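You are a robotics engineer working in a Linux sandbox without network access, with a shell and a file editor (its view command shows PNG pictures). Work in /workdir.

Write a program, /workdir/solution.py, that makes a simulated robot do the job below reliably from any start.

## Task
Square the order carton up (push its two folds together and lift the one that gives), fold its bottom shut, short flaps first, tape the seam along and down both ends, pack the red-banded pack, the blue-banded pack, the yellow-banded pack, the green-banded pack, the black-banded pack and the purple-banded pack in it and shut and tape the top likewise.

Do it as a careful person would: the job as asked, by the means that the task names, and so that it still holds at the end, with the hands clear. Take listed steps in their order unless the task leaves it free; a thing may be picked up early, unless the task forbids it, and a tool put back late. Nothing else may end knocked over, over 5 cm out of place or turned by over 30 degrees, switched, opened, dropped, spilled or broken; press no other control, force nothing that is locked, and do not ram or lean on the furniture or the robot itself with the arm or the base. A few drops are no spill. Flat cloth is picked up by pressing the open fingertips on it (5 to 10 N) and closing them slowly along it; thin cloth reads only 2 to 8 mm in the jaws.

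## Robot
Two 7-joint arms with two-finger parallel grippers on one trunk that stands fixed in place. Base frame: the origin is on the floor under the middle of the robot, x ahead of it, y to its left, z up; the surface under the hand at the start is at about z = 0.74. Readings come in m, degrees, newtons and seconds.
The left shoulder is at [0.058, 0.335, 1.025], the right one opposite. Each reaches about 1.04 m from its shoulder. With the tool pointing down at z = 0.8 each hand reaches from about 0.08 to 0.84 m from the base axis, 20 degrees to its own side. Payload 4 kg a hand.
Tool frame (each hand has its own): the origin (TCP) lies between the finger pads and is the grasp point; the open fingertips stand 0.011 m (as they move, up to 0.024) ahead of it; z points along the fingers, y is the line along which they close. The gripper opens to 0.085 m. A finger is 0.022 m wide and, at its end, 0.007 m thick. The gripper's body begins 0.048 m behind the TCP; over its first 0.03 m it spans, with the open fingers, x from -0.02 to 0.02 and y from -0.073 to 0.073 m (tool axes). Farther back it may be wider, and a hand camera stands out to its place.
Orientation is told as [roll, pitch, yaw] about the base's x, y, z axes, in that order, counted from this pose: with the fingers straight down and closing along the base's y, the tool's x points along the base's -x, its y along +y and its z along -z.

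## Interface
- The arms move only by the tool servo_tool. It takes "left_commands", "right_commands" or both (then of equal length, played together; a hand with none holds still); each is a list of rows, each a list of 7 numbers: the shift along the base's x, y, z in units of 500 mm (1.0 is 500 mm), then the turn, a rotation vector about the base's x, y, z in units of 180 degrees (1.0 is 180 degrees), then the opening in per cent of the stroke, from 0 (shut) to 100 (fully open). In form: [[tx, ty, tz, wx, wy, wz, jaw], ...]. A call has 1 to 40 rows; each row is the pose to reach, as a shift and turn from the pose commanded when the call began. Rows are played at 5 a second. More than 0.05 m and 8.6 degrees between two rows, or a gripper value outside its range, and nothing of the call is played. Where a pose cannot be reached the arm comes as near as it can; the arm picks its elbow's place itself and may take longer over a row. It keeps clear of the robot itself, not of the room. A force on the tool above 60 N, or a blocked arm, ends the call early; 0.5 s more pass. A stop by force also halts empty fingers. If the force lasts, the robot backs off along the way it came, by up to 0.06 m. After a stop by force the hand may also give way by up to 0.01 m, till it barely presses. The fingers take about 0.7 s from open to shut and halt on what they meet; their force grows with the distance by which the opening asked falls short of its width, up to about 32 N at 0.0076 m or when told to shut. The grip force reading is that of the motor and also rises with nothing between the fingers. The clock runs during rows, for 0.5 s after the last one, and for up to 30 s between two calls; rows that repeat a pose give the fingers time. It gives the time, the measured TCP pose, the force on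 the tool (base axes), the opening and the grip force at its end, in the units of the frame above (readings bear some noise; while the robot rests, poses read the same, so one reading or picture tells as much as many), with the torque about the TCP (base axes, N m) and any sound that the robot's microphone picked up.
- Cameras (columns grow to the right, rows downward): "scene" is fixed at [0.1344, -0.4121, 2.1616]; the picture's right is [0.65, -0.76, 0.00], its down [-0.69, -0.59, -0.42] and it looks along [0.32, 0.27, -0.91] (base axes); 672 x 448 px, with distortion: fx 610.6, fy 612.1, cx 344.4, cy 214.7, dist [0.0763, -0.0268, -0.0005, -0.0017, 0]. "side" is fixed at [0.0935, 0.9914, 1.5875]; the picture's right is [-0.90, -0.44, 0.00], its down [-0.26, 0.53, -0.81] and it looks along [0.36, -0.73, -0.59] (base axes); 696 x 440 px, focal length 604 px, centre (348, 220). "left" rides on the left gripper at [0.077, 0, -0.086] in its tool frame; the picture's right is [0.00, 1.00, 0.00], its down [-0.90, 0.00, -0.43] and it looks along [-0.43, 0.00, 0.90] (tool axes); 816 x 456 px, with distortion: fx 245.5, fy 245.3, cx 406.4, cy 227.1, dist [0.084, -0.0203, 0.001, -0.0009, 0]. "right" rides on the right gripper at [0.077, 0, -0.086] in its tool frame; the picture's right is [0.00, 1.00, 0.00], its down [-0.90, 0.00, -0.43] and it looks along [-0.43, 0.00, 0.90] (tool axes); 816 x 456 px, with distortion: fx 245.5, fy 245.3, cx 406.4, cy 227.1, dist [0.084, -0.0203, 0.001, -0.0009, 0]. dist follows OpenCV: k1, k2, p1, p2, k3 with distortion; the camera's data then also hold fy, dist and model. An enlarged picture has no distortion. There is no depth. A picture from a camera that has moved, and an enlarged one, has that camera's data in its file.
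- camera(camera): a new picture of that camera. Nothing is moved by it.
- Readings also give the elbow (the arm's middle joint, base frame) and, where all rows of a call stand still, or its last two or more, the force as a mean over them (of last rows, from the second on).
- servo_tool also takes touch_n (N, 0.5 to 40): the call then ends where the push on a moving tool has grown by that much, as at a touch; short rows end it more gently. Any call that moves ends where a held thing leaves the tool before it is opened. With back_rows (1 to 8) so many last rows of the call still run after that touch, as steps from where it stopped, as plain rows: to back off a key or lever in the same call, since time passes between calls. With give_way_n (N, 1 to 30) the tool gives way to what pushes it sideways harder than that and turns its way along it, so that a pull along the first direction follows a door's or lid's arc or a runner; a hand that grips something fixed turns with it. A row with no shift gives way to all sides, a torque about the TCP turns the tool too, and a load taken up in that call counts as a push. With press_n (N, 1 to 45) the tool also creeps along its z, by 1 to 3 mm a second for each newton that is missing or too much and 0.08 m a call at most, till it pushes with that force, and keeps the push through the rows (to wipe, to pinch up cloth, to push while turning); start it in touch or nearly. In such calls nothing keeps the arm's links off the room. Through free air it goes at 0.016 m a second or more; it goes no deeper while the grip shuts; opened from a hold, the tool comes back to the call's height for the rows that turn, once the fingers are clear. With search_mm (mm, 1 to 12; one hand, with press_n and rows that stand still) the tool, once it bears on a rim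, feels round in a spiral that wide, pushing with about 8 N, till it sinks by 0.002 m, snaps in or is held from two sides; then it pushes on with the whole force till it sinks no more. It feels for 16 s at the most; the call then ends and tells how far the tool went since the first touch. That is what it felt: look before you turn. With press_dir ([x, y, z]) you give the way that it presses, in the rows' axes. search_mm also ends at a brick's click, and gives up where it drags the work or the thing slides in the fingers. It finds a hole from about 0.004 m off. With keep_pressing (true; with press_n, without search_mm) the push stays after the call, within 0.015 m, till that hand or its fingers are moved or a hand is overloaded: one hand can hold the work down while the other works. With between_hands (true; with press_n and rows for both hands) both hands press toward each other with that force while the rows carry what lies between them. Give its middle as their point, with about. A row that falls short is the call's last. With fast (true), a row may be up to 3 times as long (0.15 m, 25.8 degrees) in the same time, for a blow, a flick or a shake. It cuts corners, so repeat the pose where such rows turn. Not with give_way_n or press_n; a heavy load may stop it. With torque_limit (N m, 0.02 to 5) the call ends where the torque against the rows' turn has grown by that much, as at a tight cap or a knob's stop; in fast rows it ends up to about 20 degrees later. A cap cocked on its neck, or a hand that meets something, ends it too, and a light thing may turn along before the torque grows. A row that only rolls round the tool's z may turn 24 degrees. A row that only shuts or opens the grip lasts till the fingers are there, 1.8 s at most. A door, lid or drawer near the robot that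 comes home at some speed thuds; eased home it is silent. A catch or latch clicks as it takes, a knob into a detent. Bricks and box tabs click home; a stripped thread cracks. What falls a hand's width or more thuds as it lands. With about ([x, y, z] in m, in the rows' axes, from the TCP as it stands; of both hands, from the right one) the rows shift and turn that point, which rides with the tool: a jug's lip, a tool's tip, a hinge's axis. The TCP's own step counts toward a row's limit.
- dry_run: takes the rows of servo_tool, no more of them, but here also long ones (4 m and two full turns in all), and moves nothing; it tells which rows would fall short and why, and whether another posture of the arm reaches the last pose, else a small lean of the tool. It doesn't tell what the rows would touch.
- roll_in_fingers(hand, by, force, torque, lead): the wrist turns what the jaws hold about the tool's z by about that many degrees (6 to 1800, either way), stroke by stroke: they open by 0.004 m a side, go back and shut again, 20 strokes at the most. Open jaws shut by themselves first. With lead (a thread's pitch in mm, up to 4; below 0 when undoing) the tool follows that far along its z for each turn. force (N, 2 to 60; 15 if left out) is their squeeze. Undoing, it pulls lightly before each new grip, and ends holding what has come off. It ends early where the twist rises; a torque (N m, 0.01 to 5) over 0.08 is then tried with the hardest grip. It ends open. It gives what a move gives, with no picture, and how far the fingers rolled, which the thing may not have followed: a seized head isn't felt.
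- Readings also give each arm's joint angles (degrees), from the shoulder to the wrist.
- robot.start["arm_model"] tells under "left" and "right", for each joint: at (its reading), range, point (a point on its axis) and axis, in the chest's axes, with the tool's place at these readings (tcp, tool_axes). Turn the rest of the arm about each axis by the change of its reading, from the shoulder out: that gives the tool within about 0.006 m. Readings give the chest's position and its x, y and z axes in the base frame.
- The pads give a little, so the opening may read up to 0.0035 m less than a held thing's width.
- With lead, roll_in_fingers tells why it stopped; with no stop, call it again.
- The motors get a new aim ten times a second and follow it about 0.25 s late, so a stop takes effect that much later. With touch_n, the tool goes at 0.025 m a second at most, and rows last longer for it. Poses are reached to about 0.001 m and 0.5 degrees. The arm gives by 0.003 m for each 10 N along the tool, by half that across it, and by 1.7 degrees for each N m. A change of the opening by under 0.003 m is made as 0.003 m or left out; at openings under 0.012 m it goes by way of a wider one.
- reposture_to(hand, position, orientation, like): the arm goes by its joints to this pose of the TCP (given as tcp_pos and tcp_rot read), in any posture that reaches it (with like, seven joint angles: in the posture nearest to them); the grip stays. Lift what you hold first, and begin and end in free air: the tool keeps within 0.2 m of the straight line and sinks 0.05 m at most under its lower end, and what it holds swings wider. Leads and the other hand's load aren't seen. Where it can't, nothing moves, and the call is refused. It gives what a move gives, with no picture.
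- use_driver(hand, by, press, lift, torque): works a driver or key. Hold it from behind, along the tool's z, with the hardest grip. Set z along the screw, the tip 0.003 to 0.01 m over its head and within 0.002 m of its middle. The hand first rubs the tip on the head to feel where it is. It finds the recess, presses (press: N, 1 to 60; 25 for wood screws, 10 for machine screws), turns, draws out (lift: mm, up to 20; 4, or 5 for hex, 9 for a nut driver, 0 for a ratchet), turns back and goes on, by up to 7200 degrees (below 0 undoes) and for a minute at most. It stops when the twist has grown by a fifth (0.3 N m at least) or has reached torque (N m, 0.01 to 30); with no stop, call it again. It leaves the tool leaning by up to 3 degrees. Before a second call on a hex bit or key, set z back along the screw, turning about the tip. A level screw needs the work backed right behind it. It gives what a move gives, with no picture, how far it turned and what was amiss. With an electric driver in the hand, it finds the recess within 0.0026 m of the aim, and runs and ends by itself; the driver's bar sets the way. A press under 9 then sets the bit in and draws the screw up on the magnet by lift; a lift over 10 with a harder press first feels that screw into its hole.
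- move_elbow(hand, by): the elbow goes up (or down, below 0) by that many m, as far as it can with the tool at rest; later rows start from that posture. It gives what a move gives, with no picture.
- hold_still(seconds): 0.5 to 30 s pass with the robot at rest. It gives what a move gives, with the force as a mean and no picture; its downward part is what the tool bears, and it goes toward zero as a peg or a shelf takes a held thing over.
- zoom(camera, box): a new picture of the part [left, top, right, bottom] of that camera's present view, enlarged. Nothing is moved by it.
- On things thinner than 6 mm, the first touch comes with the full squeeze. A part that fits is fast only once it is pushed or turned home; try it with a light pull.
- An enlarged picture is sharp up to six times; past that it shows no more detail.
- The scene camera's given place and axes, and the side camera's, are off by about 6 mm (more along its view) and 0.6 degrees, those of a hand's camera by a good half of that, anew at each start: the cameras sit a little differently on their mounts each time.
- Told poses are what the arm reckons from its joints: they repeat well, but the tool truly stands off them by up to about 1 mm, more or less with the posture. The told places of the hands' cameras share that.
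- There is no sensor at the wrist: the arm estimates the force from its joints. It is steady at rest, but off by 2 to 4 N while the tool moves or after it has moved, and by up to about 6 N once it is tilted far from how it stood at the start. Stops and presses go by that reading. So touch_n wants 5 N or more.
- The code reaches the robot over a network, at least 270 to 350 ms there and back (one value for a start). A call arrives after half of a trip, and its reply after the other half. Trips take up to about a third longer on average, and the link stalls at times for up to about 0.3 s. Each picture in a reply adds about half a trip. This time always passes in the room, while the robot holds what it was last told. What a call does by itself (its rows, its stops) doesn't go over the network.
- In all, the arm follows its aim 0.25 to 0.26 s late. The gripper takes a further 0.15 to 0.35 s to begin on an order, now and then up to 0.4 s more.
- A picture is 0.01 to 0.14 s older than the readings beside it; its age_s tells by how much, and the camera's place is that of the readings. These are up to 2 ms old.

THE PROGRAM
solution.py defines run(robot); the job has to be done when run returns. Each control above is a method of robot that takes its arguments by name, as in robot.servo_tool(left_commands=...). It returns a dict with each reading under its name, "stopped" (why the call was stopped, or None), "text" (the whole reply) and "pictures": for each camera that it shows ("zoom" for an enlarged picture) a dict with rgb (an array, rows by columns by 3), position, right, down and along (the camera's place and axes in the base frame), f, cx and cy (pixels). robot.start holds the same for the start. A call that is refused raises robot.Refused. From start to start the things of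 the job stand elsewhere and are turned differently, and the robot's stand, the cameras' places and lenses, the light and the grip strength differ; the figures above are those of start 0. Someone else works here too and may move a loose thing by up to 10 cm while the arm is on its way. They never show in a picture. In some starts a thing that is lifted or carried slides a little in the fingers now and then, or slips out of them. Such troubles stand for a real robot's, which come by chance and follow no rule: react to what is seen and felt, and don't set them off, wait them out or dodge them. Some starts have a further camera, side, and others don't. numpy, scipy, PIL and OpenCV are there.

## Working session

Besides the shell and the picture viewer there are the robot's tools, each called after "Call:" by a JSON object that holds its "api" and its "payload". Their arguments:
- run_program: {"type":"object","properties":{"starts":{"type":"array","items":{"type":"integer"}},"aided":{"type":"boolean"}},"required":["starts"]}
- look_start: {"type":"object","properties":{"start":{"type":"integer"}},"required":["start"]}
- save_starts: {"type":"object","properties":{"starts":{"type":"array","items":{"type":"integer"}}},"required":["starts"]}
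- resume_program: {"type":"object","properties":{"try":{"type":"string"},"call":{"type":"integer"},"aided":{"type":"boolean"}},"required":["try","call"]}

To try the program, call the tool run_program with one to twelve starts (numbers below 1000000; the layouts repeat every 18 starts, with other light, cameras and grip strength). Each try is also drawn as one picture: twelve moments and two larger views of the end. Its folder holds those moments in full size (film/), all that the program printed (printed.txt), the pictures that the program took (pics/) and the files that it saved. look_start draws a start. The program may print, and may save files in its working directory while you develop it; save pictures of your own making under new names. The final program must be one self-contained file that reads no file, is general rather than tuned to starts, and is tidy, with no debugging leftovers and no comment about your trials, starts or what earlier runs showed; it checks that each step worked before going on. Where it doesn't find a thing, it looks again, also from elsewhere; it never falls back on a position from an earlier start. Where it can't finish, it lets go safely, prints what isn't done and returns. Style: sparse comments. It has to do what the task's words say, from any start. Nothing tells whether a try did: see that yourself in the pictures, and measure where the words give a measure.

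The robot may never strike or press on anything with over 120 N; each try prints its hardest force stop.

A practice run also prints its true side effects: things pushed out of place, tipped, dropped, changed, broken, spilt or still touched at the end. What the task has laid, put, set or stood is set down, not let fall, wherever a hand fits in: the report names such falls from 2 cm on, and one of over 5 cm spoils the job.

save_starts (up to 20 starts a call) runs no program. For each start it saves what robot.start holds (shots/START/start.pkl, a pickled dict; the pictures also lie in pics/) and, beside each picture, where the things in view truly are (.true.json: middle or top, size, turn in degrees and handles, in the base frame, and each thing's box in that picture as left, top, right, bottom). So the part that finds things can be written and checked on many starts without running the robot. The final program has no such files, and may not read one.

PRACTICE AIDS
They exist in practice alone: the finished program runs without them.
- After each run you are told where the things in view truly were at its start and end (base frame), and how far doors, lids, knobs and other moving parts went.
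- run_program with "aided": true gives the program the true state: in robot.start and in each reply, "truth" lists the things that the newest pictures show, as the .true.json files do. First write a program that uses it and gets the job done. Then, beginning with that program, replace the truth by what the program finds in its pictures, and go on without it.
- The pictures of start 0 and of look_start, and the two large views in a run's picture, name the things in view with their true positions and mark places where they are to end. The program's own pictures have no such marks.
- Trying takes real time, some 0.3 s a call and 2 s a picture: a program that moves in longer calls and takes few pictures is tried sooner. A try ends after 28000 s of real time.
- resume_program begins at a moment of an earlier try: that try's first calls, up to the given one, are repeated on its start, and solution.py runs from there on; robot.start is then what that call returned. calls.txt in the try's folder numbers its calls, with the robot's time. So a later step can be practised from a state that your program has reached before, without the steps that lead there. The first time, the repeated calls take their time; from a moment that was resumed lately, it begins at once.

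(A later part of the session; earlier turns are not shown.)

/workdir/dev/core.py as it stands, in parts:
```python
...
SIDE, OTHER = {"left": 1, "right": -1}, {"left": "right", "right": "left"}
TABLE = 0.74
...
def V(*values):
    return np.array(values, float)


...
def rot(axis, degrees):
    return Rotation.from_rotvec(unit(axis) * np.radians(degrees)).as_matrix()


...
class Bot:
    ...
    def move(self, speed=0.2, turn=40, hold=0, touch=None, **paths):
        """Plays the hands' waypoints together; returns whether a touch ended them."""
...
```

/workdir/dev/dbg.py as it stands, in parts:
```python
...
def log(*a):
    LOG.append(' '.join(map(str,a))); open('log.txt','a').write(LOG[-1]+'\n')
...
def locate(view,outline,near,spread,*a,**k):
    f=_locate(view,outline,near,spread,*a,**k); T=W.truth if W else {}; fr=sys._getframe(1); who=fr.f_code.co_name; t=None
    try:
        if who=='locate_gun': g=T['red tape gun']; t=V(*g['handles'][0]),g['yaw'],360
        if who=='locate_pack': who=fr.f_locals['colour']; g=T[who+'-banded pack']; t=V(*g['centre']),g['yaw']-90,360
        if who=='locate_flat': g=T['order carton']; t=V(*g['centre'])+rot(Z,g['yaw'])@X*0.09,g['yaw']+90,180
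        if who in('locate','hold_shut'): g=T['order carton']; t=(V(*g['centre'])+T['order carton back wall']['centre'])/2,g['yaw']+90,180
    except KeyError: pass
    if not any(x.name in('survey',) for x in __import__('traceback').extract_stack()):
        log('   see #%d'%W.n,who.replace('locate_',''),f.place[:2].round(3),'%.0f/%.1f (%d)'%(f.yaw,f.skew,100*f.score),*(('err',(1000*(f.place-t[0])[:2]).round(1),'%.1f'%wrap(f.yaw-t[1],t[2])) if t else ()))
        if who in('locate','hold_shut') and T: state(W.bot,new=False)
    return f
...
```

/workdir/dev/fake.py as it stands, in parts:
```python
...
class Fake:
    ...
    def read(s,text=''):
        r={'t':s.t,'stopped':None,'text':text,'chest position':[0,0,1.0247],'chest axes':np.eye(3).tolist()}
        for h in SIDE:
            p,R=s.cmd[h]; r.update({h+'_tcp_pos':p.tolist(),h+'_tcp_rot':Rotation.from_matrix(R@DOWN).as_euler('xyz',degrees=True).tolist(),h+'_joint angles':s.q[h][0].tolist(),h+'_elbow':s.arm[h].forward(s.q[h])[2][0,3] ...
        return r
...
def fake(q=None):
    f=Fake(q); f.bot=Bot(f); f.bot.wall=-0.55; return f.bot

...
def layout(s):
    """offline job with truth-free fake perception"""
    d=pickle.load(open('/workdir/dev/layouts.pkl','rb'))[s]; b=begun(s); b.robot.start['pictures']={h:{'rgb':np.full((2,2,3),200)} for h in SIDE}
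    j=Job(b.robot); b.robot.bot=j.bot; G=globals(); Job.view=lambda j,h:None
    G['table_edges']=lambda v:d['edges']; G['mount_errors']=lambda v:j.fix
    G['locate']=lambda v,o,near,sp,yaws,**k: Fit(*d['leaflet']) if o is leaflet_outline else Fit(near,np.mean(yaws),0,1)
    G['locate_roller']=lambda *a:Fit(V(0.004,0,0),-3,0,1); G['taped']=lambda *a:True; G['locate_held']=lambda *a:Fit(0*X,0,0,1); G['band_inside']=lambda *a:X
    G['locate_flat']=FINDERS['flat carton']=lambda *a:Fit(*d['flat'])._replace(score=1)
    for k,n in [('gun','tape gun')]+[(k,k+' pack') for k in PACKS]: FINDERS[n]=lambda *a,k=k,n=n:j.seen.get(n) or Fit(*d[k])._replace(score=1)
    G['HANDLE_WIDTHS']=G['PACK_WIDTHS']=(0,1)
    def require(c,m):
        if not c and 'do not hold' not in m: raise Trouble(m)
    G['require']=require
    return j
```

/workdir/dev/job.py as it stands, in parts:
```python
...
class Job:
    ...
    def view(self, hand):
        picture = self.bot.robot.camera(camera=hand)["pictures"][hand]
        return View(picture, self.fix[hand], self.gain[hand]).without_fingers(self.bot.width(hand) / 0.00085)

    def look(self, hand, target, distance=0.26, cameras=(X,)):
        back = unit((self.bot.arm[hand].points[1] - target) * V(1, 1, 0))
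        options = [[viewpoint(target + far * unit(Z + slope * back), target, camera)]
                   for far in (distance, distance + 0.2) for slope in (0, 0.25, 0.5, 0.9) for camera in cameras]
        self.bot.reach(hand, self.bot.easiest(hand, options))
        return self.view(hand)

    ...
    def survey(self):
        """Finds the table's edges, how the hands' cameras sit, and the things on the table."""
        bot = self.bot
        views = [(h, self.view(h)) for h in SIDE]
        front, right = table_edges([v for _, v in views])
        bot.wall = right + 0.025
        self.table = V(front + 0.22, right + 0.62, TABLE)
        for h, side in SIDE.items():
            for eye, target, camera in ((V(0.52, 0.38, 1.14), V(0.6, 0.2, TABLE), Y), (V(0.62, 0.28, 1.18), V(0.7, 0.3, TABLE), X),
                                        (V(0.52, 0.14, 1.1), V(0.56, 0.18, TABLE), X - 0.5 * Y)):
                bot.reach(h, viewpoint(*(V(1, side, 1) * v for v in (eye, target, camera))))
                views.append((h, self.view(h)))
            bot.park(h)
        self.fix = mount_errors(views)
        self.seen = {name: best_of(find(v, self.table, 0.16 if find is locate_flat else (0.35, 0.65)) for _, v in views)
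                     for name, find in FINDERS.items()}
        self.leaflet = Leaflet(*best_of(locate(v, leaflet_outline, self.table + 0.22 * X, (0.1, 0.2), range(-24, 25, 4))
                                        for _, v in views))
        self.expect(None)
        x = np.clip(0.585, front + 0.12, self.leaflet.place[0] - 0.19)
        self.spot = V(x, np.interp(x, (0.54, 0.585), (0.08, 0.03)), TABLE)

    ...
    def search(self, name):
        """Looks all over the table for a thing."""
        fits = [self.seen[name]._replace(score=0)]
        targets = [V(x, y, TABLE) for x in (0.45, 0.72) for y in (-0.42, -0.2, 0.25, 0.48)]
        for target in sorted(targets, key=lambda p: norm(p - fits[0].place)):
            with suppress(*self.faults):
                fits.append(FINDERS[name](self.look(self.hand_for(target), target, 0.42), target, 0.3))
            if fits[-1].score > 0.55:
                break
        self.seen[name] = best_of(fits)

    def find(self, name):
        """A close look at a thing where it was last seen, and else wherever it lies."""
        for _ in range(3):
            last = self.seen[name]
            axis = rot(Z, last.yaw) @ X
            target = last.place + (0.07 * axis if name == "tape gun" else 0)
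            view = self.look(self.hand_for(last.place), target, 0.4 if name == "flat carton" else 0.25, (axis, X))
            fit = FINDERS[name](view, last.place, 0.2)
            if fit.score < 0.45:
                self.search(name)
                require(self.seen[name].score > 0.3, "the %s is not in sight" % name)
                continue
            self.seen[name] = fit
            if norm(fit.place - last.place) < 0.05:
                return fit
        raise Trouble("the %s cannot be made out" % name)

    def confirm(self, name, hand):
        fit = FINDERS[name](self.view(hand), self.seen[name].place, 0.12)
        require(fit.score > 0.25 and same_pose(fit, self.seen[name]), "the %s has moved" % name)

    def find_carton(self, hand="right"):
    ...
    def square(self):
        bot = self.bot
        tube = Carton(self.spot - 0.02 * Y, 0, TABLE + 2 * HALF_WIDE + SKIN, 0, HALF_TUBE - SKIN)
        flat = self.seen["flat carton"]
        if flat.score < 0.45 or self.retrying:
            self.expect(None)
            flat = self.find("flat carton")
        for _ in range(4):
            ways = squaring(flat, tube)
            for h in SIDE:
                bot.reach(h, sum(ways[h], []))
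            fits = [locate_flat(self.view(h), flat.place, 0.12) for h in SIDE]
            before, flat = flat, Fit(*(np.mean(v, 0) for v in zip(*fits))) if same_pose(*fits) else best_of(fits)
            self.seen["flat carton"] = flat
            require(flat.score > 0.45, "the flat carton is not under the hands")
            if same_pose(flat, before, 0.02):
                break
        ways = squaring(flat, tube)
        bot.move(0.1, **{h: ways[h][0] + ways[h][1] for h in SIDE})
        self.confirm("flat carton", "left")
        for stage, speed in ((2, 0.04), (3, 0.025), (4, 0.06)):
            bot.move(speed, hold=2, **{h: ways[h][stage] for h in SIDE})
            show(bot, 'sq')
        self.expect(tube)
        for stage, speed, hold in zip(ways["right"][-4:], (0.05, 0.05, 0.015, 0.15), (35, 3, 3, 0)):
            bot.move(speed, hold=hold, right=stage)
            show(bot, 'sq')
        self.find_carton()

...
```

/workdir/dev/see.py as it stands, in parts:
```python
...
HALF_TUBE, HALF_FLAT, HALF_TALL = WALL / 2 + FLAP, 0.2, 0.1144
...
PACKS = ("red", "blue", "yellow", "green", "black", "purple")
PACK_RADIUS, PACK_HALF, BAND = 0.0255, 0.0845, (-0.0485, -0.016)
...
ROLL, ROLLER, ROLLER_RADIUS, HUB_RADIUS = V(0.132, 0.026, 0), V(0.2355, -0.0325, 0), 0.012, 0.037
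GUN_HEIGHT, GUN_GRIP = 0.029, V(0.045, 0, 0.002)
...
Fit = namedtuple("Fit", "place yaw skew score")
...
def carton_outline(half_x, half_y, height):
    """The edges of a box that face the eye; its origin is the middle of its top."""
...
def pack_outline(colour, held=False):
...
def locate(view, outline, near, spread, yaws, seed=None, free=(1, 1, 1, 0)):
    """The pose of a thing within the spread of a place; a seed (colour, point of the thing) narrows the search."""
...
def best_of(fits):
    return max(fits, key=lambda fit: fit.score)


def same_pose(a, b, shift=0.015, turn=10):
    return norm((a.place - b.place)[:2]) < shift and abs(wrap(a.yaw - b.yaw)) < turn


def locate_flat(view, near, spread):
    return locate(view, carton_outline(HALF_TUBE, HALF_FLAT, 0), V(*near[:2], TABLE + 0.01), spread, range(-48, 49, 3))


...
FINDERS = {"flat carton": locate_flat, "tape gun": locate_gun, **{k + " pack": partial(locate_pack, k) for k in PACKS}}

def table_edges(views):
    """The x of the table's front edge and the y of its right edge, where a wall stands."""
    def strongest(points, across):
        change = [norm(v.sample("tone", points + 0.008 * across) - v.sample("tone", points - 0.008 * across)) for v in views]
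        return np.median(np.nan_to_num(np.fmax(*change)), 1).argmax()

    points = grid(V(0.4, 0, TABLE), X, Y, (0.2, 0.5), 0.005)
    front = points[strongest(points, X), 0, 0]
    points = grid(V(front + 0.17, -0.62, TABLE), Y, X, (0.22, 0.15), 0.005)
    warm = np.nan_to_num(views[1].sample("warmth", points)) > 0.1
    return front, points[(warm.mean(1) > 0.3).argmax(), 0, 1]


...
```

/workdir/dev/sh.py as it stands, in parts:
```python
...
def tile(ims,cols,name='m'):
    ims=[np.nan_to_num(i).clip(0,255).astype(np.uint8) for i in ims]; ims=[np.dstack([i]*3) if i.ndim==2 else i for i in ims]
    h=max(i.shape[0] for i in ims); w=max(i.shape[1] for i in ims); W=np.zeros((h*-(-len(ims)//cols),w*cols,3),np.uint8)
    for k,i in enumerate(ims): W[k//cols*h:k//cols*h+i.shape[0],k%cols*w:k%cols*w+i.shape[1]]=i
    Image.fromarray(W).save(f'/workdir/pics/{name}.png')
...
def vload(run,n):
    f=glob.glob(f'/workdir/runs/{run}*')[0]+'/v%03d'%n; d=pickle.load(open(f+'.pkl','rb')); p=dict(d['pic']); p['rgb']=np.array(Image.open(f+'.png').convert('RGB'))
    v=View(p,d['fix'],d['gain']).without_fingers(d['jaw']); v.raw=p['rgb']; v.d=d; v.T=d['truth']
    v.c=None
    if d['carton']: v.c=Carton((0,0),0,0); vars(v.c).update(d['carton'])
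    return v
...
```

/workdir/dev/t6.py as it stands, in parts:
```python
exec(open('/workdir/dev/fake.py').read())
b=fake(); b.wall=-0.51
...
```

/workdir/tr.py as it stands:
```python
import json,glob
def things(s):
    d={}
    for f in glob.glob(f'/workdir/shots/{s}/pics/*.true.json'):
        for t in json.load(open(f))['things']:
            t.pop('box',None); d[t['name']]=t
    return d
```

Call:
{"api": "run_program", "payload": {"starts": [36,19,22,25,28,33], "aided": true}}

```text
start 36: the program ran to its end; ended at 230 s after 95 calls; force stops 0; side effects: none; picture: runs/060_start36/film.png
truly, at the start (base frame, m): order carton middle [0.595, 0.02, 0.742], turned -90.0 degrees; red-banded pack middle [0.457, 0.276, 0.765], turned 0.0 degrees; order carton inside top [0.533, 0.02, 0.833], turned -90.0 degrees; blue-banded pack middle [0.542, 0.276, 0.765], turned 0.0 degrees; yellow-banded pack middle [0.627, 0.276, 0.765], turned 0.0 degrees; green-banded pack middle [0.712, 0.276, 0.765], turned 0.0 degrees; black-banded pack middle [0.515, -0.51, 0.765], turned 90.0 degrees; purple-banded pack middle [0.725, -0.51, 0.765], turned 90.0 degrees; order carton back bottom flap middle [0.481, -0.16, 0.752], turned to 0.0 degrees (shut 90.0, open 0.0); order carton back wall middle [0.595, -0.16, 0.752], turned to 178.0 degrees (shut 90.0, open 0.0); order carton front bottom flap middle [0.481, 0.02, 0.742], turned to 0.0 degrees (shut 90.0, open 0.0); order carton left bottom flap middle [0.485, 0.04, 0.749], turned to 0.0 degrees (shut 90.0, open 0.0); order carton left wall middle [0.595, 0.04, 0.749], turned to 2.0 degrees (shut 90.0, open 0.0); order carton back top flap middle [0.709, -0.16, 0.752], turned to 0.0 degrees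 (shut 90.0, open 0.0); red tape gun middle [0.594, -0.374, 0.769], turned 0.0 degrees
truly, at the end (base frame, m): order carton middle [0.595, 0.02, 0.742], turned -90.0 degrees; red-banded pack middle [0.457, 0.276, 0.765], turned 0.0 degrees; order carton inside top [0.533, 0.02, 0.833], turned -90.0 degrees; blue-banded pack middle [0.542, 0.276, 0.765], turned 0.0 degrees; yellow-banded pack middle [0.627, 0.276, 0.765], turned 0.0 degrees; green-banded pack middle [0.712, 0.276, 0.765], turned 0.0 degrees; black-banded pack middle [0.515, -0.51, 0.765], turned 90.0 degrees; purple-banded pack middle [0.725, -0.51, 0.765], turned 90.0 degrees; red tape gun middle [0.594, -0.374, 0.769], turned 0.0 degrees; order carton right bottom flap middle [0.485, -0.18, 0.745], turned to -0.0 degrees (shut 90.0, open 0.0); order carton back bottom flap middle [0.481, -0.16, 0.752], turned to 0.0 degrees (shut 90.0, open 0.0); order carton right wall middle [0.595, -0.18, 0.745], turned to 2.0 degrees (shut 90.0, open 0.0); order carton back wall middle [0.595, -0.16, 0.752], turned to 178.0 degrees (shut 90.0, open 0.0); yellow hose plug middle [0.435, 0.632, 0.748], turned -180.0 degrees; order carton left bottom flap middle [0.485, 0.04, 0.749], turned to 0.0 degrees (shut 90.0, open 0.0)
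truly, parts that move: order carton back bottom flap turns from 90 (shut) to 0 (open) degrees: 0 at the start, 0 to 0 on the way, 0 at the end; order carton back wall turns from 90 (shut) to 0 (open) degrees: 178 at the start, 178 to 178 on the way, 178 at the end; order carton front bottom flap turns from 90 (shut) to 0 (open) degrees: 0 at the start, 0 to 0 on the way, 0 at the end; order carton left bottom flap turns from 90 (shut) to 0 (open) degrees: 0 at the start, 0 to 0 on the way, 0 at the end; order carton left wall turns from 90 (shut) to 0 (open) degrees: 2 at the start, 2 to 2 on the way, 2 at the end; order carton back top flap turns from 90 (shut) to 0 (open) degrees: 0 at the start, 0 to 0 on the way, 0 at the end; order carton left top flap turns from 90 (shut) to 0 (open) degrees: 0 at the start, 0 to 0 on the way, 0 at the end; order carton front top flap turns from 90 (shut) to 0 (open) degrees: 0 at the start, 0 to 0 on the way, 0 at the end
GAVE UP square the carton
1@18 troubles 5

start 19: the program ran to its end; ended at 218 s after 91 calls; force stops 0; side effects: none; picture: runs/060_start19/film.png
truly, at the start (base frame, m): order carton middle [0.495, 0.07, 0.742], turned -90.0 degrees; red-banded pack middle [0.357, 0.326, 0.765], turned 0.0 degrees; order carton inside top [0.433, 0.07, 0.833], turned -90.0 degrees; blue-banded pack middle [0.442, 0.326, 0.765], turned 0.0 degrees; yellow-banded pack middle [0.527, 0.326, 0.765], turned 0.0 degrees; green-banded pack middle [0.612, 0.326, 0.765], turned 0.0 degrees; black-banded pack middle [0.414, -0.46, 0.765], turned 90.0 degrees; purple-banded pack middle [0.624, -0.46, 0.765], turned 90.0 degrees; order carton back wall middle [0.495, -0.11, 0.752], turned to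 178.0 degrees (shut 90.0, open 0.0); red tape gun middle [0.494, -0.325, 0.769], turned 0.0 degrees; order carton back top flap middle [0.609, -0.11, 0.752], turned to 0.0 degrees (shut 90.0, open 0.0); order carton back bottom flap middle [0.381, -0.11, 0.752], turned to 0.0 degrees (shut 90.0, open 0.0); order carton left bottom flap middle [0.385, 0.09, 0.749], turned to 0.0 degrees (shut 90.0, open 0.0); order carton left wall middle [0.495, 0.09, 0.749], turned to 2.0 degrees (shut 90.0, open 0.0); order carton front bottom flap middle [0.381, 0.07, 0.742], turned to 0.0 degrees (shut 90.0, open 0.0); order carton front top flap middle [0.609, 0.07, 0.742], turned to 0.0 degrees (shut 90.0, open 0.0)
truly, at the end (base frame, m): order carton middle [0.495, 0.07, 0.742], turned -90.0 degrees; red-banded pack middle [0.357, 0.326, 0.765], turned 0.0 degrees; order carton inside top [0.433, 0.07, 0.833], turned -90.0 degrees; blue-banded pack middle [0.442, 0.326, 0.765], turned 0.0 degrees; yellow-banded pack middle [0.527, 0.326, 0.765], turned 0.0 degrees; green-banded pack middle [0.612, 0.326, 0.765], turned 0.0 degrees; black-banded pack middle [0.414, -0.46, 0.765], turned 90.0 degrees; purple-banded pack middle [0.624, -0.46, 0.765], turned 90.0 degrees; red tape gun middle [0.494, -0.325, 0.769], turned 0.0 degrees; order carton right bottom flap middle [0.385, -0.13, 0.745], turned to -0.0 degrees (shut 90.0, open 0.0); order carton right wall middle [0.495, -0.13, 0.745], turned to 2.0 degrees (shut 90.0, open 0.0); order carton back bottom flap middle [0.381, -0.11, 0.752], turned to 0.0 degrees (shut 90.0, open 0.0); order carton back wall middle [0.495, -0.11, 0.752], turned to 178.0 degrees (shut 90.0, open 0.0); order carton left bottom flap middle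 [0.385, 0.09, 0.749], turned to 0.0 degrees (shut 90.0, open 0.0); order carton left wall middle [0.495, 0.09, 0.749], turned to 2.0 degrees (shut 90.0, open 0.0); white hose plug middle [0.455, 0.612, 0.748], turned -180.0 degrees
truly, parts that move: order carton back wall turns from 90 (shut) to 0 (open) degrees: 178 at the start, 178 to 178 on the way, 178 at the end; order carton back top flap turns from 90 (shut) to 0 (open) degrees: 0 at the start, 0 to 0 on the way, 0 at the end; order carton back bottom flap turns from 90 (shut) to 0 (open) degrees: 0 at the start, 0 to 0 on the way, 0 at the end; order carton left bottom flap turns from 90 (shut) to 0 (open) degrees: 0 at the start, 0 to 0 on the way, 0 at the end; order carton left wall turns from 90 (shut) to 0 (open) degrees: 2 at the start, 2 to 2 on the way, 2 at the end; order carton front bottom flap turns from 90 (shut) to 0 (open) degrees: 0 at the start, 0 to 0 on the way, 0 at the end; order carton front top flap turns from 90 (shut) to 0 (open) degrees: 0 at the start, 0 to 0 on the way, 0 at the end; order carton left top flap turns from 90 (shut) to 0 (open) degrees: 0 at the start, 0 to 0 on the way, 0 at the end
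GAVE UP square the carton
1@18 troubles 5

start 22: the program ran to its end; ended at 221 s after 91 calls; force stops 0; side effects: none; picture: runs/060_start22/film.png
truly, at the start (base frame, m): order carton middle [0.628, 0.198, 0.742], turned -75.0 degrees; red-banded pack middle [0.446, 0.386, 0.765], turned 7.0 degrees; order carton inside top [0.568, 0.183, 0.833], turned -75.0 degrees; blue-banded pack middle [0.542, 0.426, 0.765], turned 0.0 degrees; yellow-banded pack middle [0.627, 0.426, 0.765], turned 0.0 degrees; green-banded pack middle [0.755, 0.436, 0.765], turned -1.0 degrees; black-banded pack middle [0.536, -0.395, 0.765], turned 92.0 degrees; purple-banded pack middle [0.777, -0.364, 0.765], turned 95.0 degrees; order carton back bottom flap middle [0.563, -0.004, 0.752], turned to 0.0 degrees (shut 90.0, open 0.0); order carton left bottom flap middle [0.517, 0.19, 0.749], turned to 0.0 degrees (shut 90.0, open 0.0); order carton left wall middle [0.623, 0.218, 0.749], turned to 2.0 degrees (shut 90.0, open 0.0); order carton front bottom flap middle [0.518, 0.17, 0.742], turned to 0.0 degrees (shut 90.0, open 0.0); red tape gun middle [0.63, -0.215, 0.769], turned -4.0 degrees; order carton back wall middle [0.673, 0.024, 0.752], turned to 178.0 degrees (shut 90.0, open 0.0); order carton left top flap middle [0.729, 0.245, 0.749], turned to 0.0 degrees (shut 90.0, open 0.0); green hose plug middle [0.475, 0.717, 0.748], turned -180.0 degrees
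truly, at the end (base frame, m): order carton middle [0.628, 0.198, 0.742], turned -75.0 degrees; red-banded pack middle [0.446, 0.386, 0.765], turned 7.0 degrees; order carton inside top [0.568, 0.183, 0.833], turned -75.0 degrees; blue-banded pack middle [0.542, 0.426, 0.765], turned 0.0 degrees; yellow-banded pack middle [0.627, 0.426, 0.765], turned 0.0 degrees; green-banded pack middle [0.755, 0.436, 0.765], turned -1.0 degrees; black-banded pack middle [0.536, -0.395, 0.765], turned 92.0 degrees; purple-banded pack middle [0.777, -0.364, 0.765], turned 95.0 degrees; order carton left bottom flap middle [0.517, 0.19, 0.749], turned to 0.0 degrees (shut 90.0, open 0.0); order carton front bottom flap middle [0.518, 0.17, 0.742], turned to 0.0 degrees (shut 90.0, open 0.0); red tape gun middle [0.63, -0.215, 0.769], turned -4.0 degrees; order carton left wall middle [0.623, 0.218, 0.749], turned to 2.0 degrees (shut 90.0, open 0.0); order carton right bottom flap middle [0.572, -0.023, 0.745], turned to -0.0 degrees (shut 90.0, open 0.0); order carton back bottom flap middle [0.563, -0.004, 0.752], turned to 0.0 degrees (shut 90.0, open 0.0); order carton left top flap middle [0.729, 0.245, 0.749], turned to 0.0 degrees (shut 90.0, open 0.0)
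truly, parts that move: order carton back bottom flap turns from 90 (shut) to 0 (open) degrees: 0 at the start, 0 to 0 on the way, 0 at the end; order carton left bottom flap turns from 90 (shut) to 0 (open) degrees: 0 at the start, 0 to 0 on the way, 0 at the end; order carton left wall turns from 90 (shut) to 0 (open) degrees: 2 at the start, 2 to 2 on the way, 2 at the end; order carton front bottom flap turns from 90 (shut) to 0 (open) degrees: 0 at the start, 0 to 0 on the way, 0 at the end; order carton back wall turns from 90 (shut) to 0 (open) degrees: 178 at the start, 178 to 178 on the way, 178 at the end; order carton left top flap turns from 90 (shut) to 0 (open) degrees: 0 at the start, 0 to 0 on the way, 0 at the end; order carton front top flap turns from 90 (shut) to 0 (open) degrees: 0 at the start, 0 to 0 on the way, 0 at the end; order carton right bottom flap turns from 90 (shut) to 0 (open) degrees: -0 at the start, -0 to -0 on the way, -0 at the end
GAVE UP square the carton
1@18 troubles 5

start 25: the program ran to its end; ended at 227 s after 93 calls; force stops 0; side effects: none; picture: runs/060_start25/film.png
truly, at the start (base frame, m): order carton middle [0.675, 0.189, 0.742], turned -105.0 degrees; red-banded pack middle [0.548, 0.457, 0.765], turned 10.0 degrees; order carton inside top [0.615, 0.205, 0.833], turned -105.0 degrees; blue-banded pack middle [0.642, 0.426, 0.765], turned 0.0 degrees; yellow-banded pack middle [0.724, 0.465, 0.765], turned 1.0 degrees; green-banded pack middle [0.823, 0.462, 0.765], turned -1.0 degrees; black-banded pack middle [0.601, -0.37, 0.765], turned 96.0 degrees; purple-banded pack middle [0.896, -0.379, 0.765], turned 58.0 degrees; order carton left bottom flap middle [0.574, 0.237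, 0.749], turned to 0.0 degrees (shut 90.0, open 0.0); order carton front bottom flap middle [0.565, 0.218, 0.742], turned to 0.0 degrees (shut 90.0, open 0.0); order carton left wall middle [0.681, 0.208, 0.749], turned to 2.0 degrees (shut 90.0, open 0.0); order carton back bottom flap middle [0.519, 0.044, 0.752], turned to 0.0 degrees (shut 90.0, open 0.0); green hose plug middle [0.575, 0.717, 0.748], turned -180.0 degrees; order carton back wall middle [0.629, 0.015, 0.752], turned to 178.0 degrees (shut 90.0, open 0.0); white hose plug middle [0.655, 0.712, 0.748], turned -180.0 degrees
truly, at the end (base frame, m): order carton middle [0.675, 0.189, 0.742], turned -105.0 degrees; red-banded pack middle [0.548, 0.457, 0.765], turned 10.0 degrees; order carton inside top [0.615, 0.205, 0.833], turned -105.0 degrees; blue-banded pack middle [0.642, 0.426, 0.765], turned 0.0 degrees; yellow-banded pack middle [0.724, 0.465, 0.765], turned 1.0 degrees; green-banded pack middle [0.823, 0.462, 0.765], turned -1.0 degrees; black-banded pack middle [0.601, -0.37, 0.765], turned 96.0 degrees; purple-banded pack middle [0.896, -0.379, 0.765], turned 58.0 degrees; order carton left bottom flap middle [0.574, 0.237, 0.749], turned to 0.0 degrees (shut 90.0, open 0.0); order carton front bottom flap middle [0.565, 0.218, 0.742], turned to 0.0 degrees (shut 90.0, open 0.0); order carton left wall middle [0.681, 0.208, 0.749], turned to 2.0 degrees (shut 90.0, open 0.0); order carton back bottom flap middle [0.519, 0.044, 0.752], turned to 0.0 degrees (shut 90.0, open 0.0)
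truly, parts that move: order carton left bottom flap turns from 90 (shut) to 0 (open) degrees: 0 at the start, 0 to 0 on the way, 0 at the end; order carton front bottom flap turns from 90 (shut) to 0 (open) degrees: 0 at the start, 0 to 0 on the way, 0 at the end; order carton left wall turns from 90 (shut) to 0 (open) degrees: 2 at the start, 2 to 2 on the way, 2 at the end; order carton back bottom flap turns from 90 (shut) to 0 (open) degrees: 0 at the start, 0 to 0 on the way, 0 at the end; order carton back wall turns from 90 (shut) to 0 (open) degrees: 178 at the start, 178 to 178 on the way, 178 at the end; order carton left top flap turns from 90 (shut) to 0 (open) degrees: 0 at the start, 0 to 0 on the way, 0 at the end; order carton front top flap turns from 90 (shut) to 0 (open) degrees: 0 at the start, 0 to 0 on the way, 0 at the end; order carton back top flap turns from 90 (shut) to 0 (open) degrees: 0 at the start, 0 to 0 on the way, 0 at the end
GAVE UP square the carton
1@20 troubles 5

start 28: the program ran to its end; ended at 223 s after 91 calls; force stops 0; side effects: none; picture: runs/060_start28/film.png
truly, at the start (base frame, m): order carton middle [0.638, 0.141, 0.742], turned -86.0 degrees; red-banded pack middle [0.502, 0.329, 0.765], turned 8.0 degrees; order carton inside top [0.576, 0.137, 0.833], turned -86.0 degrees; blue-banded pack middle [0.594, 0.392, 0.765], turned 2.0 degrees; yellow-banded pack middle [0.677, 0.376, 0.765], turned 0.0 degrees; green-banded pack middle [0.855, 0.371, 0.765], turned -24.0 degrees; black-banded pack middle [0.559, -0.433, 0.765], turned 68.0 degrees; purple-banded pack middle [0.772, -0.43, 0.765], turned 71.0 degrees; order carton left bottom flap middle [0.527, 0.154, 0.749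], turned to 0.0 degrees (shut 90.0, open 0.0); order carton back bottom flap middle [0.536, -0.046, 0.752], turned to 0.0 degrees (shut 90.0, open 0.0); order carton left wall middle [0.637, 0.161, 0.749], turned to 2.0 degrees (shut 90.0, open 0.0); order carton front bottom flap middle [0.524, 0.133, 0.742], turned to 0.0 degrees (shut 90.0, open 0.0); order carton back wall middle [0.649, -0.039, 0.752], turned to 178.0 degrees (shut 90.0, open 0.0); order carton left top flap middle [0.746, 0.168, 0.749], turned to 0.0 degrees (shut 90.0, open 0.0); red tape gun middle [0.633, -0.244, 0.769], turned -14.0 degrees; order carton front top flap middle [0.751, 0.148, 0.742], turned to 0.0 degrees (shut 90.0, open 0.0)
truly, at the end (base frame, m): order carton middle [0.638, 0.141, 0.742], turned -86.0 degrees; red-banded pack middle [0.502, 0.329, 0.765], turned 8.0 degrees; order carton inside top [0.576, 0.137, 0.833], turned -86.0 degrees; blue-banded pack middle [0.594, 0.392, 0.765], turned 2.0 degrees; yellow-banded pack middle [0.677, 0.376, 0.765], turned 0.0 degrees; green-banded pack middle [0.855, 0.371, 0.765], turned -24.0 degrees; black-banded pack middle [0.559, -0.433, 0.765], turned 68.0 degrees; purple-banded pack middle [0.772, -0.43, 0.765], turned 71.0 degrees; order carton left bottom flap middle [0.527, 0.154, 0.749], turned to 0.0 degrees (shut 90.0, open 0.0); red tape gun middle [0.633, -0.244, 0.769], turned -14.0 degrees; order carton front bottom flap middle [0.524, 0.133, 0.742], turned to 0.0 degrees (shut 90.0, open 0.0); order carton left wall middle [0.637, 0.161, 0.749], turned to 2.0 degrees (shut 90.0, open 0.0); order carton right bottom flap middle [0.541, -0.066, 0.745], turned to -0.0 degrees (shut 90.0, open 0.0); order carton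 back bottom flap middle [0.536, -0.046, 0.752], turned to 0.0 degrees (shut 90.0, open 0.0)
truly, parts that move: order carton left bottom flap turns from 90 (shut) to 0 (open) degrees: 0 at the start, 0 to 0 on the way, 0 at the end; order carton back bottom flap turns from 90 (shut) to 0 (open) degrees: 0 at the start, 0 to 0 on the way, 0 at the end; order carton left wall turns from 90 (shut) to 0 (open) degrees: 2 at the start, 2 to 2 on the way, 2 at the end; order carton front bottom flap turns from 90 (shut) to 0 (open) degrees: 0 at the start, 0 to 0 on the way, 0 at the end; order carton back wall turns from 90 (shut) to 0 (open) degrees: 178 at the start, 178 to 178 on the way, 178 at the end; order carton left top flap turns from 90 (shut) to 0 (open) degrees: 0 at the start, 0 to 0 on the way, 0 at the end; order carton front top flap turns from 90 (shut) to 0 (open) degrees: 0 at the start, 0 to 0 on the way, 0 at the end; order carton back top flap turns from 90 (shut) to 0 (open) degrees: 0 at the start, 0 to 0 on the way, 0 at the end
GAVE UP square the carton
1@18 troubles 5

start 33: the program ran to its end; ended at 227 s after 91 calls; force stops 0; side effects: none; picture: runs/060_start33/film.png
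truly, at the start (base frame, m): order carton middle [0.643, -0.007, 0.742], turned -91.0 degrees; red-banded pack middle [0.507, 0.262, 0.765], turned 1.0 degrees; order carton inside top [0.581, -0.006, 0.833], turned -91.0 degrees; blue-banded pack middle [0.589, 0.294, 0.765], turned -2.0 degrees; yellow-banded pack middle [0.677, 0.276, 0.765], turned 0.0 degrees; green-banded pack middle [0.783, 0.235, 0.765], turned 15.0 degrees; black-banded pack middle [0.545, -0.532, 0.765], turned 93.0 degrees; purple-banded pack middle [0.822, -0.548, 0.765], turned 84.0 degrees; order carton back bottom flap middle [0.526, -0.185, 0.752], turned to 0.0 degrees (shut 90.0, open 0.0); order carton back wall middle [0.64, -0.187, 0.752], turned to 178.0 degrees (shut 90.0, open 0.0); order carton front bottom flap middle [0.529, -0.005, 0.742], turned to 0.0 degrees (shut 90.0, open 0.0); order carton left bottom flap middle [0.533, 0.015, 0.749], turned to 0.0 degrees (shut 90.0, open 0.0); order carton back top flap middle [0.754, -0.189, 0.752], turned to 0.0 degrees (shut 90.0, open 0.0); order carton left wall middle [0.643, 0.013, 0.749], turned to 2.0 degrees (shut 90.0, open 0.0); red tape gun middle [0.705, -0.372, 0.769], turned -1.0 degrees; green hose plug middle [0.525, 0.567, 0.748], turned -180.0 degrees
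truly, at the end (base frame, m): order carton middle [0.643, -0.007, 0.742], turned -91.0 degrees; red-banded pack middle [0.507, 0.262, 0.765], turned 1.0 degrees; order carton inside top [0.581, -0.006, 0.833], turned -91.0 degrees; blue-banded pack middle [0.589, 0.294, 0.765], turned -2.0 degrees; yellow-banded pack middle [0.677, 0.276, 0.765], turned 0.0 degrees; green-banded pack middle [0.783, 0.235, 0.765], turned 15.0 degrees; black-banded pack middle [0.545, -0.532, 0.765], turned 93.0 degrees; purple-banded pack middle [0.822, -0.548, 0.765], turned 84.0 degrees; order carton right bottom flap middle [0.53, -0.205, 0.745], turned to -0.0 degrees (shut 90.0, open 0.0); order carton back bottom flap middle [0.526, -0.185, 0.752], turned to 0.0 degrees (shut 90.0, open 0.0); green hose plug middle [0.525, 0.567, 0.748], turned -180.0 degrees; order carton back wall middle [0.64, -0.187, 0.752], turned to 178.0 degrees (shut 90.0, open 0.0); white hose plug middle [0.605, 0.562, 0.748], turned -180.0 degrees; red tape gun middle [0.705, -0.372, 0.769], turned -1.0 degrees; yellow hose plug middle [0.485, 0.632, 0.748], turned -180.0 degrees; red hose plug middle [0.565, 0.622, 0.748], turned -180.0 degrees
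truly, parts that move: order carton back bottom flap turns from 90 (shut) to 0 (open) degrees: 0 at the start, 0 to 0 on the way, 0 at the end; order carton back wall turns from 90 (shut) to 0 (open) degrees: 178 at the start, 178 to 178 on the way, 178 at the end; order carton front bottom flap turns from 90 (shut) to 0 (open) degrees: 0 at the start, 0 to 0 on the way, 0 at the end; order carton left bottom flap turns from 90 (shut) to 0 (open) degrees: 0 at the start, 0 to 0 on the way, 0 at the end; order carton back top flap turns from 90 (shut) to 0 (open) degrees: 0 at the start, 0 to 0 on the way, 0 at the end; order carton left wall turns from 90 (shut) to 0 (open) degrees: 2 at the start, 2 to 2 on the way, 2 at the end; order carton front top flap turns from 90 (shut) to 0 (open) degrees: 0 at the start, 0 to 0 on the way, 0 at the end; order carton left top flap turns from 90 (shut) to 0 (open) degrees: 0 at the start, 0 to 0 on the way, 0 at the end
GAVE UP square the carton
1@18 troubles 5
```

```bash
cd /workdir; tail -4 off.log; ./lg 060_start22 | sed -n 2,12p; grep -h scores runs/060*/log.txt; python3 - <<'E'
exec(open('/workdir/dev/sh.py').read())
f=[int(f[-7:-4]) for f in sorted(glob.glob('runs/060_start22/v*.pkl')) if 'confirm' in pickle.load(open(f,'rb'))['by']][0]
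tile([cv2.resize(vload('060_start22',f).raw,None,fx=.6,fy=.6,interpolation=cv2.INTER_AREA)],1)
E
```

```text
14 {} swings 31 t 963 cpu 71
13 {'lim': (7, 'fold_flaps:164')} swings 33 t 968 cpu 80
15 {} swings 30 t 968 cpu 63
17 {} swings 36 t 971 cpu 74
== 0 look over the table #0 t0
 wall -0.505 spot [0.585 0.03 ] scores 33 73 79 70 69 77 88 72 82
== 1 square the carton #18 t46
 see #21 flat [0.657 0.111] 15/0.0 (64) err [ 5.2 -0.2] -0.3
 see #22 flat [0.653 0.109] 15/0.0 (72) err [ 1.3 -1.8] -0.2
 see #24 flat [0.559 0.138] -1/0.0 (55) err [-92.3 27. ] -15.8
TROUBLE the flat carton has moved square:1231 confirm:1198 require:34
at #25 | l [606 296 834] F[-3.6 -1.3 0.9] w68 | r [698 -57 835] F[ 0.7 -1.2 1. ] w68
 see #33 flat [0.65 0.109] 16/0.0 (69) err [-1.2 -1.7] 0.6
 see #36 flat [0.657 0.111] 15/0.0 (64) err [5.4 0.4] -0.2
 see #37 flat [0.654 0.11 ] 14/0.0 (73) err [ 2.9 -0.9] -0.8
   wall -0.600 spot [0.5437 0.0759] scores 71 74 76 69 61 56 78 55 95
   wall -0.505 spot [0.585 0.03 ] scores 33 73 79 70 69 77 88 72 82
   wall -0.510 spot [0.605 0.03 ] scores 49 77 71 59 73 79 96 92 42
   wall -0.550 spot [0.585 0.03 ] scores 70 80 80 72 87 80 89 78 81
   wall -0.650 spot [0.585 0.03 ] scores 49 79 79 72 68 71 60 49 74
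   wall -0.665 spot [0.585 0.03 ] scores 66 77 71 69 68 61 84 33 60
```

View /workdir/pics/m.png

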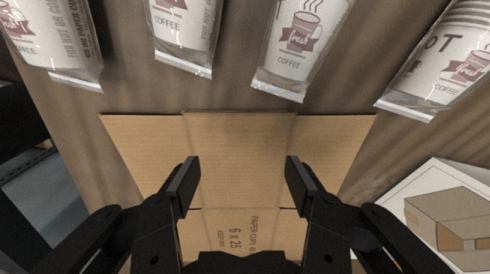

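```bash
cd /workdir && python3 - <<'E'
s=open('dev/see.py').read()
old=s[s.index('def locate_flat('):s.index('def table_edges')]
s=s.replace(old,'''# Things that lie on the table: outline, height of its origin, yaws to try and seed.
LOOSE = {"flat carton": (carton_outline(HALF_TUBE, HALF_FLAT, 0), 0.01, range(-48, 49, 3), None),
         "tape gun": (gun_outline, GUN_HEIGHT, range(-180, 180, 5), ("red", ROLL + GUN_HEIGHT * Z)),
         **{k + " pack": (pack_outline(k), PACK_RADIUS, range(-180, 180, 12), (k, V(np.mean(BAND), 0, 0.02))) for k in PACKS}}


def locate_loose(name, view, near, spread):
    outline, height, yaws, seed = LOOSE[name]
    return locate(view, outline, V(*near[:2], TABLE + height), spread, yaws, seed)


''')
open('dev/see.py','w').write(s)
s=open('dev/job.py').read()
s=s.replace('''        self.seen = {name: best_of(find(v, self.table, 0.16 if find is locate_flat else (0.35, 0.65)) for _, v in views)
                     for name, find in FINDERS.items()}
''','''        for name in LOOSE:
            spread = 0.16 if name == "flat carton" else (0.35, 0.65)
            self.seen[name] = best_of(locate_loose(name, v, self.table, spread) for _, v in views)
''')
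s=s.replace("FINDERS[name](self.look(","locate_loose(name, self.look(").replace("FINDERS[name](view,","locate_loose(name, view,").replace("locate_flat(self.view(h)",'locate_loose("flat carton", self.view(h)')
s=s.replace('''        fit = FINDERS[name](self.view(hand), self.seen[name].place, 0.12)
        require(fit.score > 0.25 and same_pose(fit, self.seen[name]), "the %s has moved" % name)
''','''        last = self.seen[name]
        fit = locate(self.view(hand), LOOSE[name][0], last.place, 0.01, [last.yaw])
        require(fit.score > 0.22 and same_pose(fit, last), "the %s has moved" % name)
''')
open('dev/job.py','w').write(s)
s=open('dev/dbg.py').read()
s=s.replace('''        if who=='locate_gun':''','''        if who in('locate_loose','confirm'): nm=fr.f_locals['name']; who=who[0]+':'+nm.split()['pack' not in nm and 'flat' not in nm]
        else: nm=''
        if 'gun' in nm:''').replace("if who=='locate_pack': who=fr.f_locals['colour']; g=T[who+'-banded pack']","if 'pack' in nm: g=T[nm.replace(' ','-banded ')]").replace("if who=='locate_flat':","if 'flat' in nm:")
open('dev/dbg.py','w').write(s)
s=open('dev/fake.py').read()
old=s[s.index("    G['locate_flat']="):s.index("    G['HANDLE_WIDTHS']")]
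s=s.replace(old,"    G['locate_loose']=lambda n,*a:j.seen.get(n) or Fit(*d[n.split()['gun' in n]])._replace(score=1)\n")
open('dev/fake.py','w').write(s)
E
cat > dev/t7.py <<'E'
exec(open('/workdir/dev/sh.py').read())
import base64
LAY=pickle.load(open('dev/layouts.pkl','rb')); rs=np.random.RandomState(0)
for s in (36,19,22,25,28,33):
    run='060_start%d'%s; d=pickle.loads(base64.b64decode(open(f'runs/{run}/state1.txt').read()))[4]
    n=[int(f[-7:-4]) for f in sorted(glob.glob(f'runs/{run}/v*.pkl')) if 'confirm' in pickle.load(open(f,'rb'))['by']][0]
    v=vload(run,n); last=Fit(*d['seen']['flat carton']); o=[]
    for sh in (0*X,0.03*X,-0.05*X,0.03*Y,-0.03*Y,0.05*(X+Y)):
        l=last._replace(place=last.place+rot(Z,last.yaw)@sh); f=locate(v,LOOSE['flat carton'][0],l.place,0.01,[l.yaw]); o.append('%.2f%s'%(f.score,'=' if same_pose(f,l) else 'x'))
    print(s,*o,'leaflet',d['leaflet'][0][:2],round(d['leaflet'][1]),LAY[s%18]['leaflet'][0][:2],round(LAY[s%18]['leaflet'][1]))
E
python3 dev/t7.py
```

```text
36 0.51= 0.52= 0.46= 0.54x 0.16x 0.48= leaflet [ 0.837 -0.071] 2 [ 0.843 -0.076] 0
19 0.53= 0.50x 0.51x 0.51x 0.53x 0.52x leaflet [ 0.734 -0.026] 2 [ 0.748 -0.009] -6
22 0.49= 0.51x 0.43x 0.47x 0.14x 0.45x leaflet [0.87  0.093] 0 [0.863 0.094] 0
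25 0.49= 0.48x 0.49x 0.50x 0.11= 0.40x leaflet [0.914 0.17 ] -5 [0.907 0.171] -4
28 0.55x 0.53= 0.55x 0.48x 0.48x 0.38x leaflet [0.824 0.026] 0 [0.828 0.024] 0
33 0.56= 0.51x 0.50= 0.57x 0.50x 0.40x leaflet [0.869 0.004] -5 [ 0.877 -0.01 ] -2
```

```bash
cd /workdir && python3 - <<'E'
s=open('dev/job.py').read()
s=s.replace('''        bot.move(0.1, **{h: ways[h][0] + ways[h][1] for h in SIDE})
        self.confirm("flat carton", "left")
        for stage, speed in ((2, 0.04), (3, 0.025), (4, 0.06)):
''','''        for stage, speed in enumerate((0.1, 0.1, 0.04, 0.025, 0.06)):
''')
open('dev/job.py','w').write(s)
E
cat > dev/x.py <<'E'
def soft(name):
    f=getattr(Job,name)
    def g(j,*a):
        try: return f(j,*a)
        except Trouble as e:
            if 'has moved' not in str(e) and 'does not stand' not in str(e): raise
            log('WOULD FAIL',e); return j.view('right')
    setattr(Job,name,g)
soft('confirm'); soft('find_carton')
E
SKIP="9 10 11 12 13 16 17" ./off 0; ./mk2 -
```

```text
0 {} swings 25 t 567 cpu 40
```

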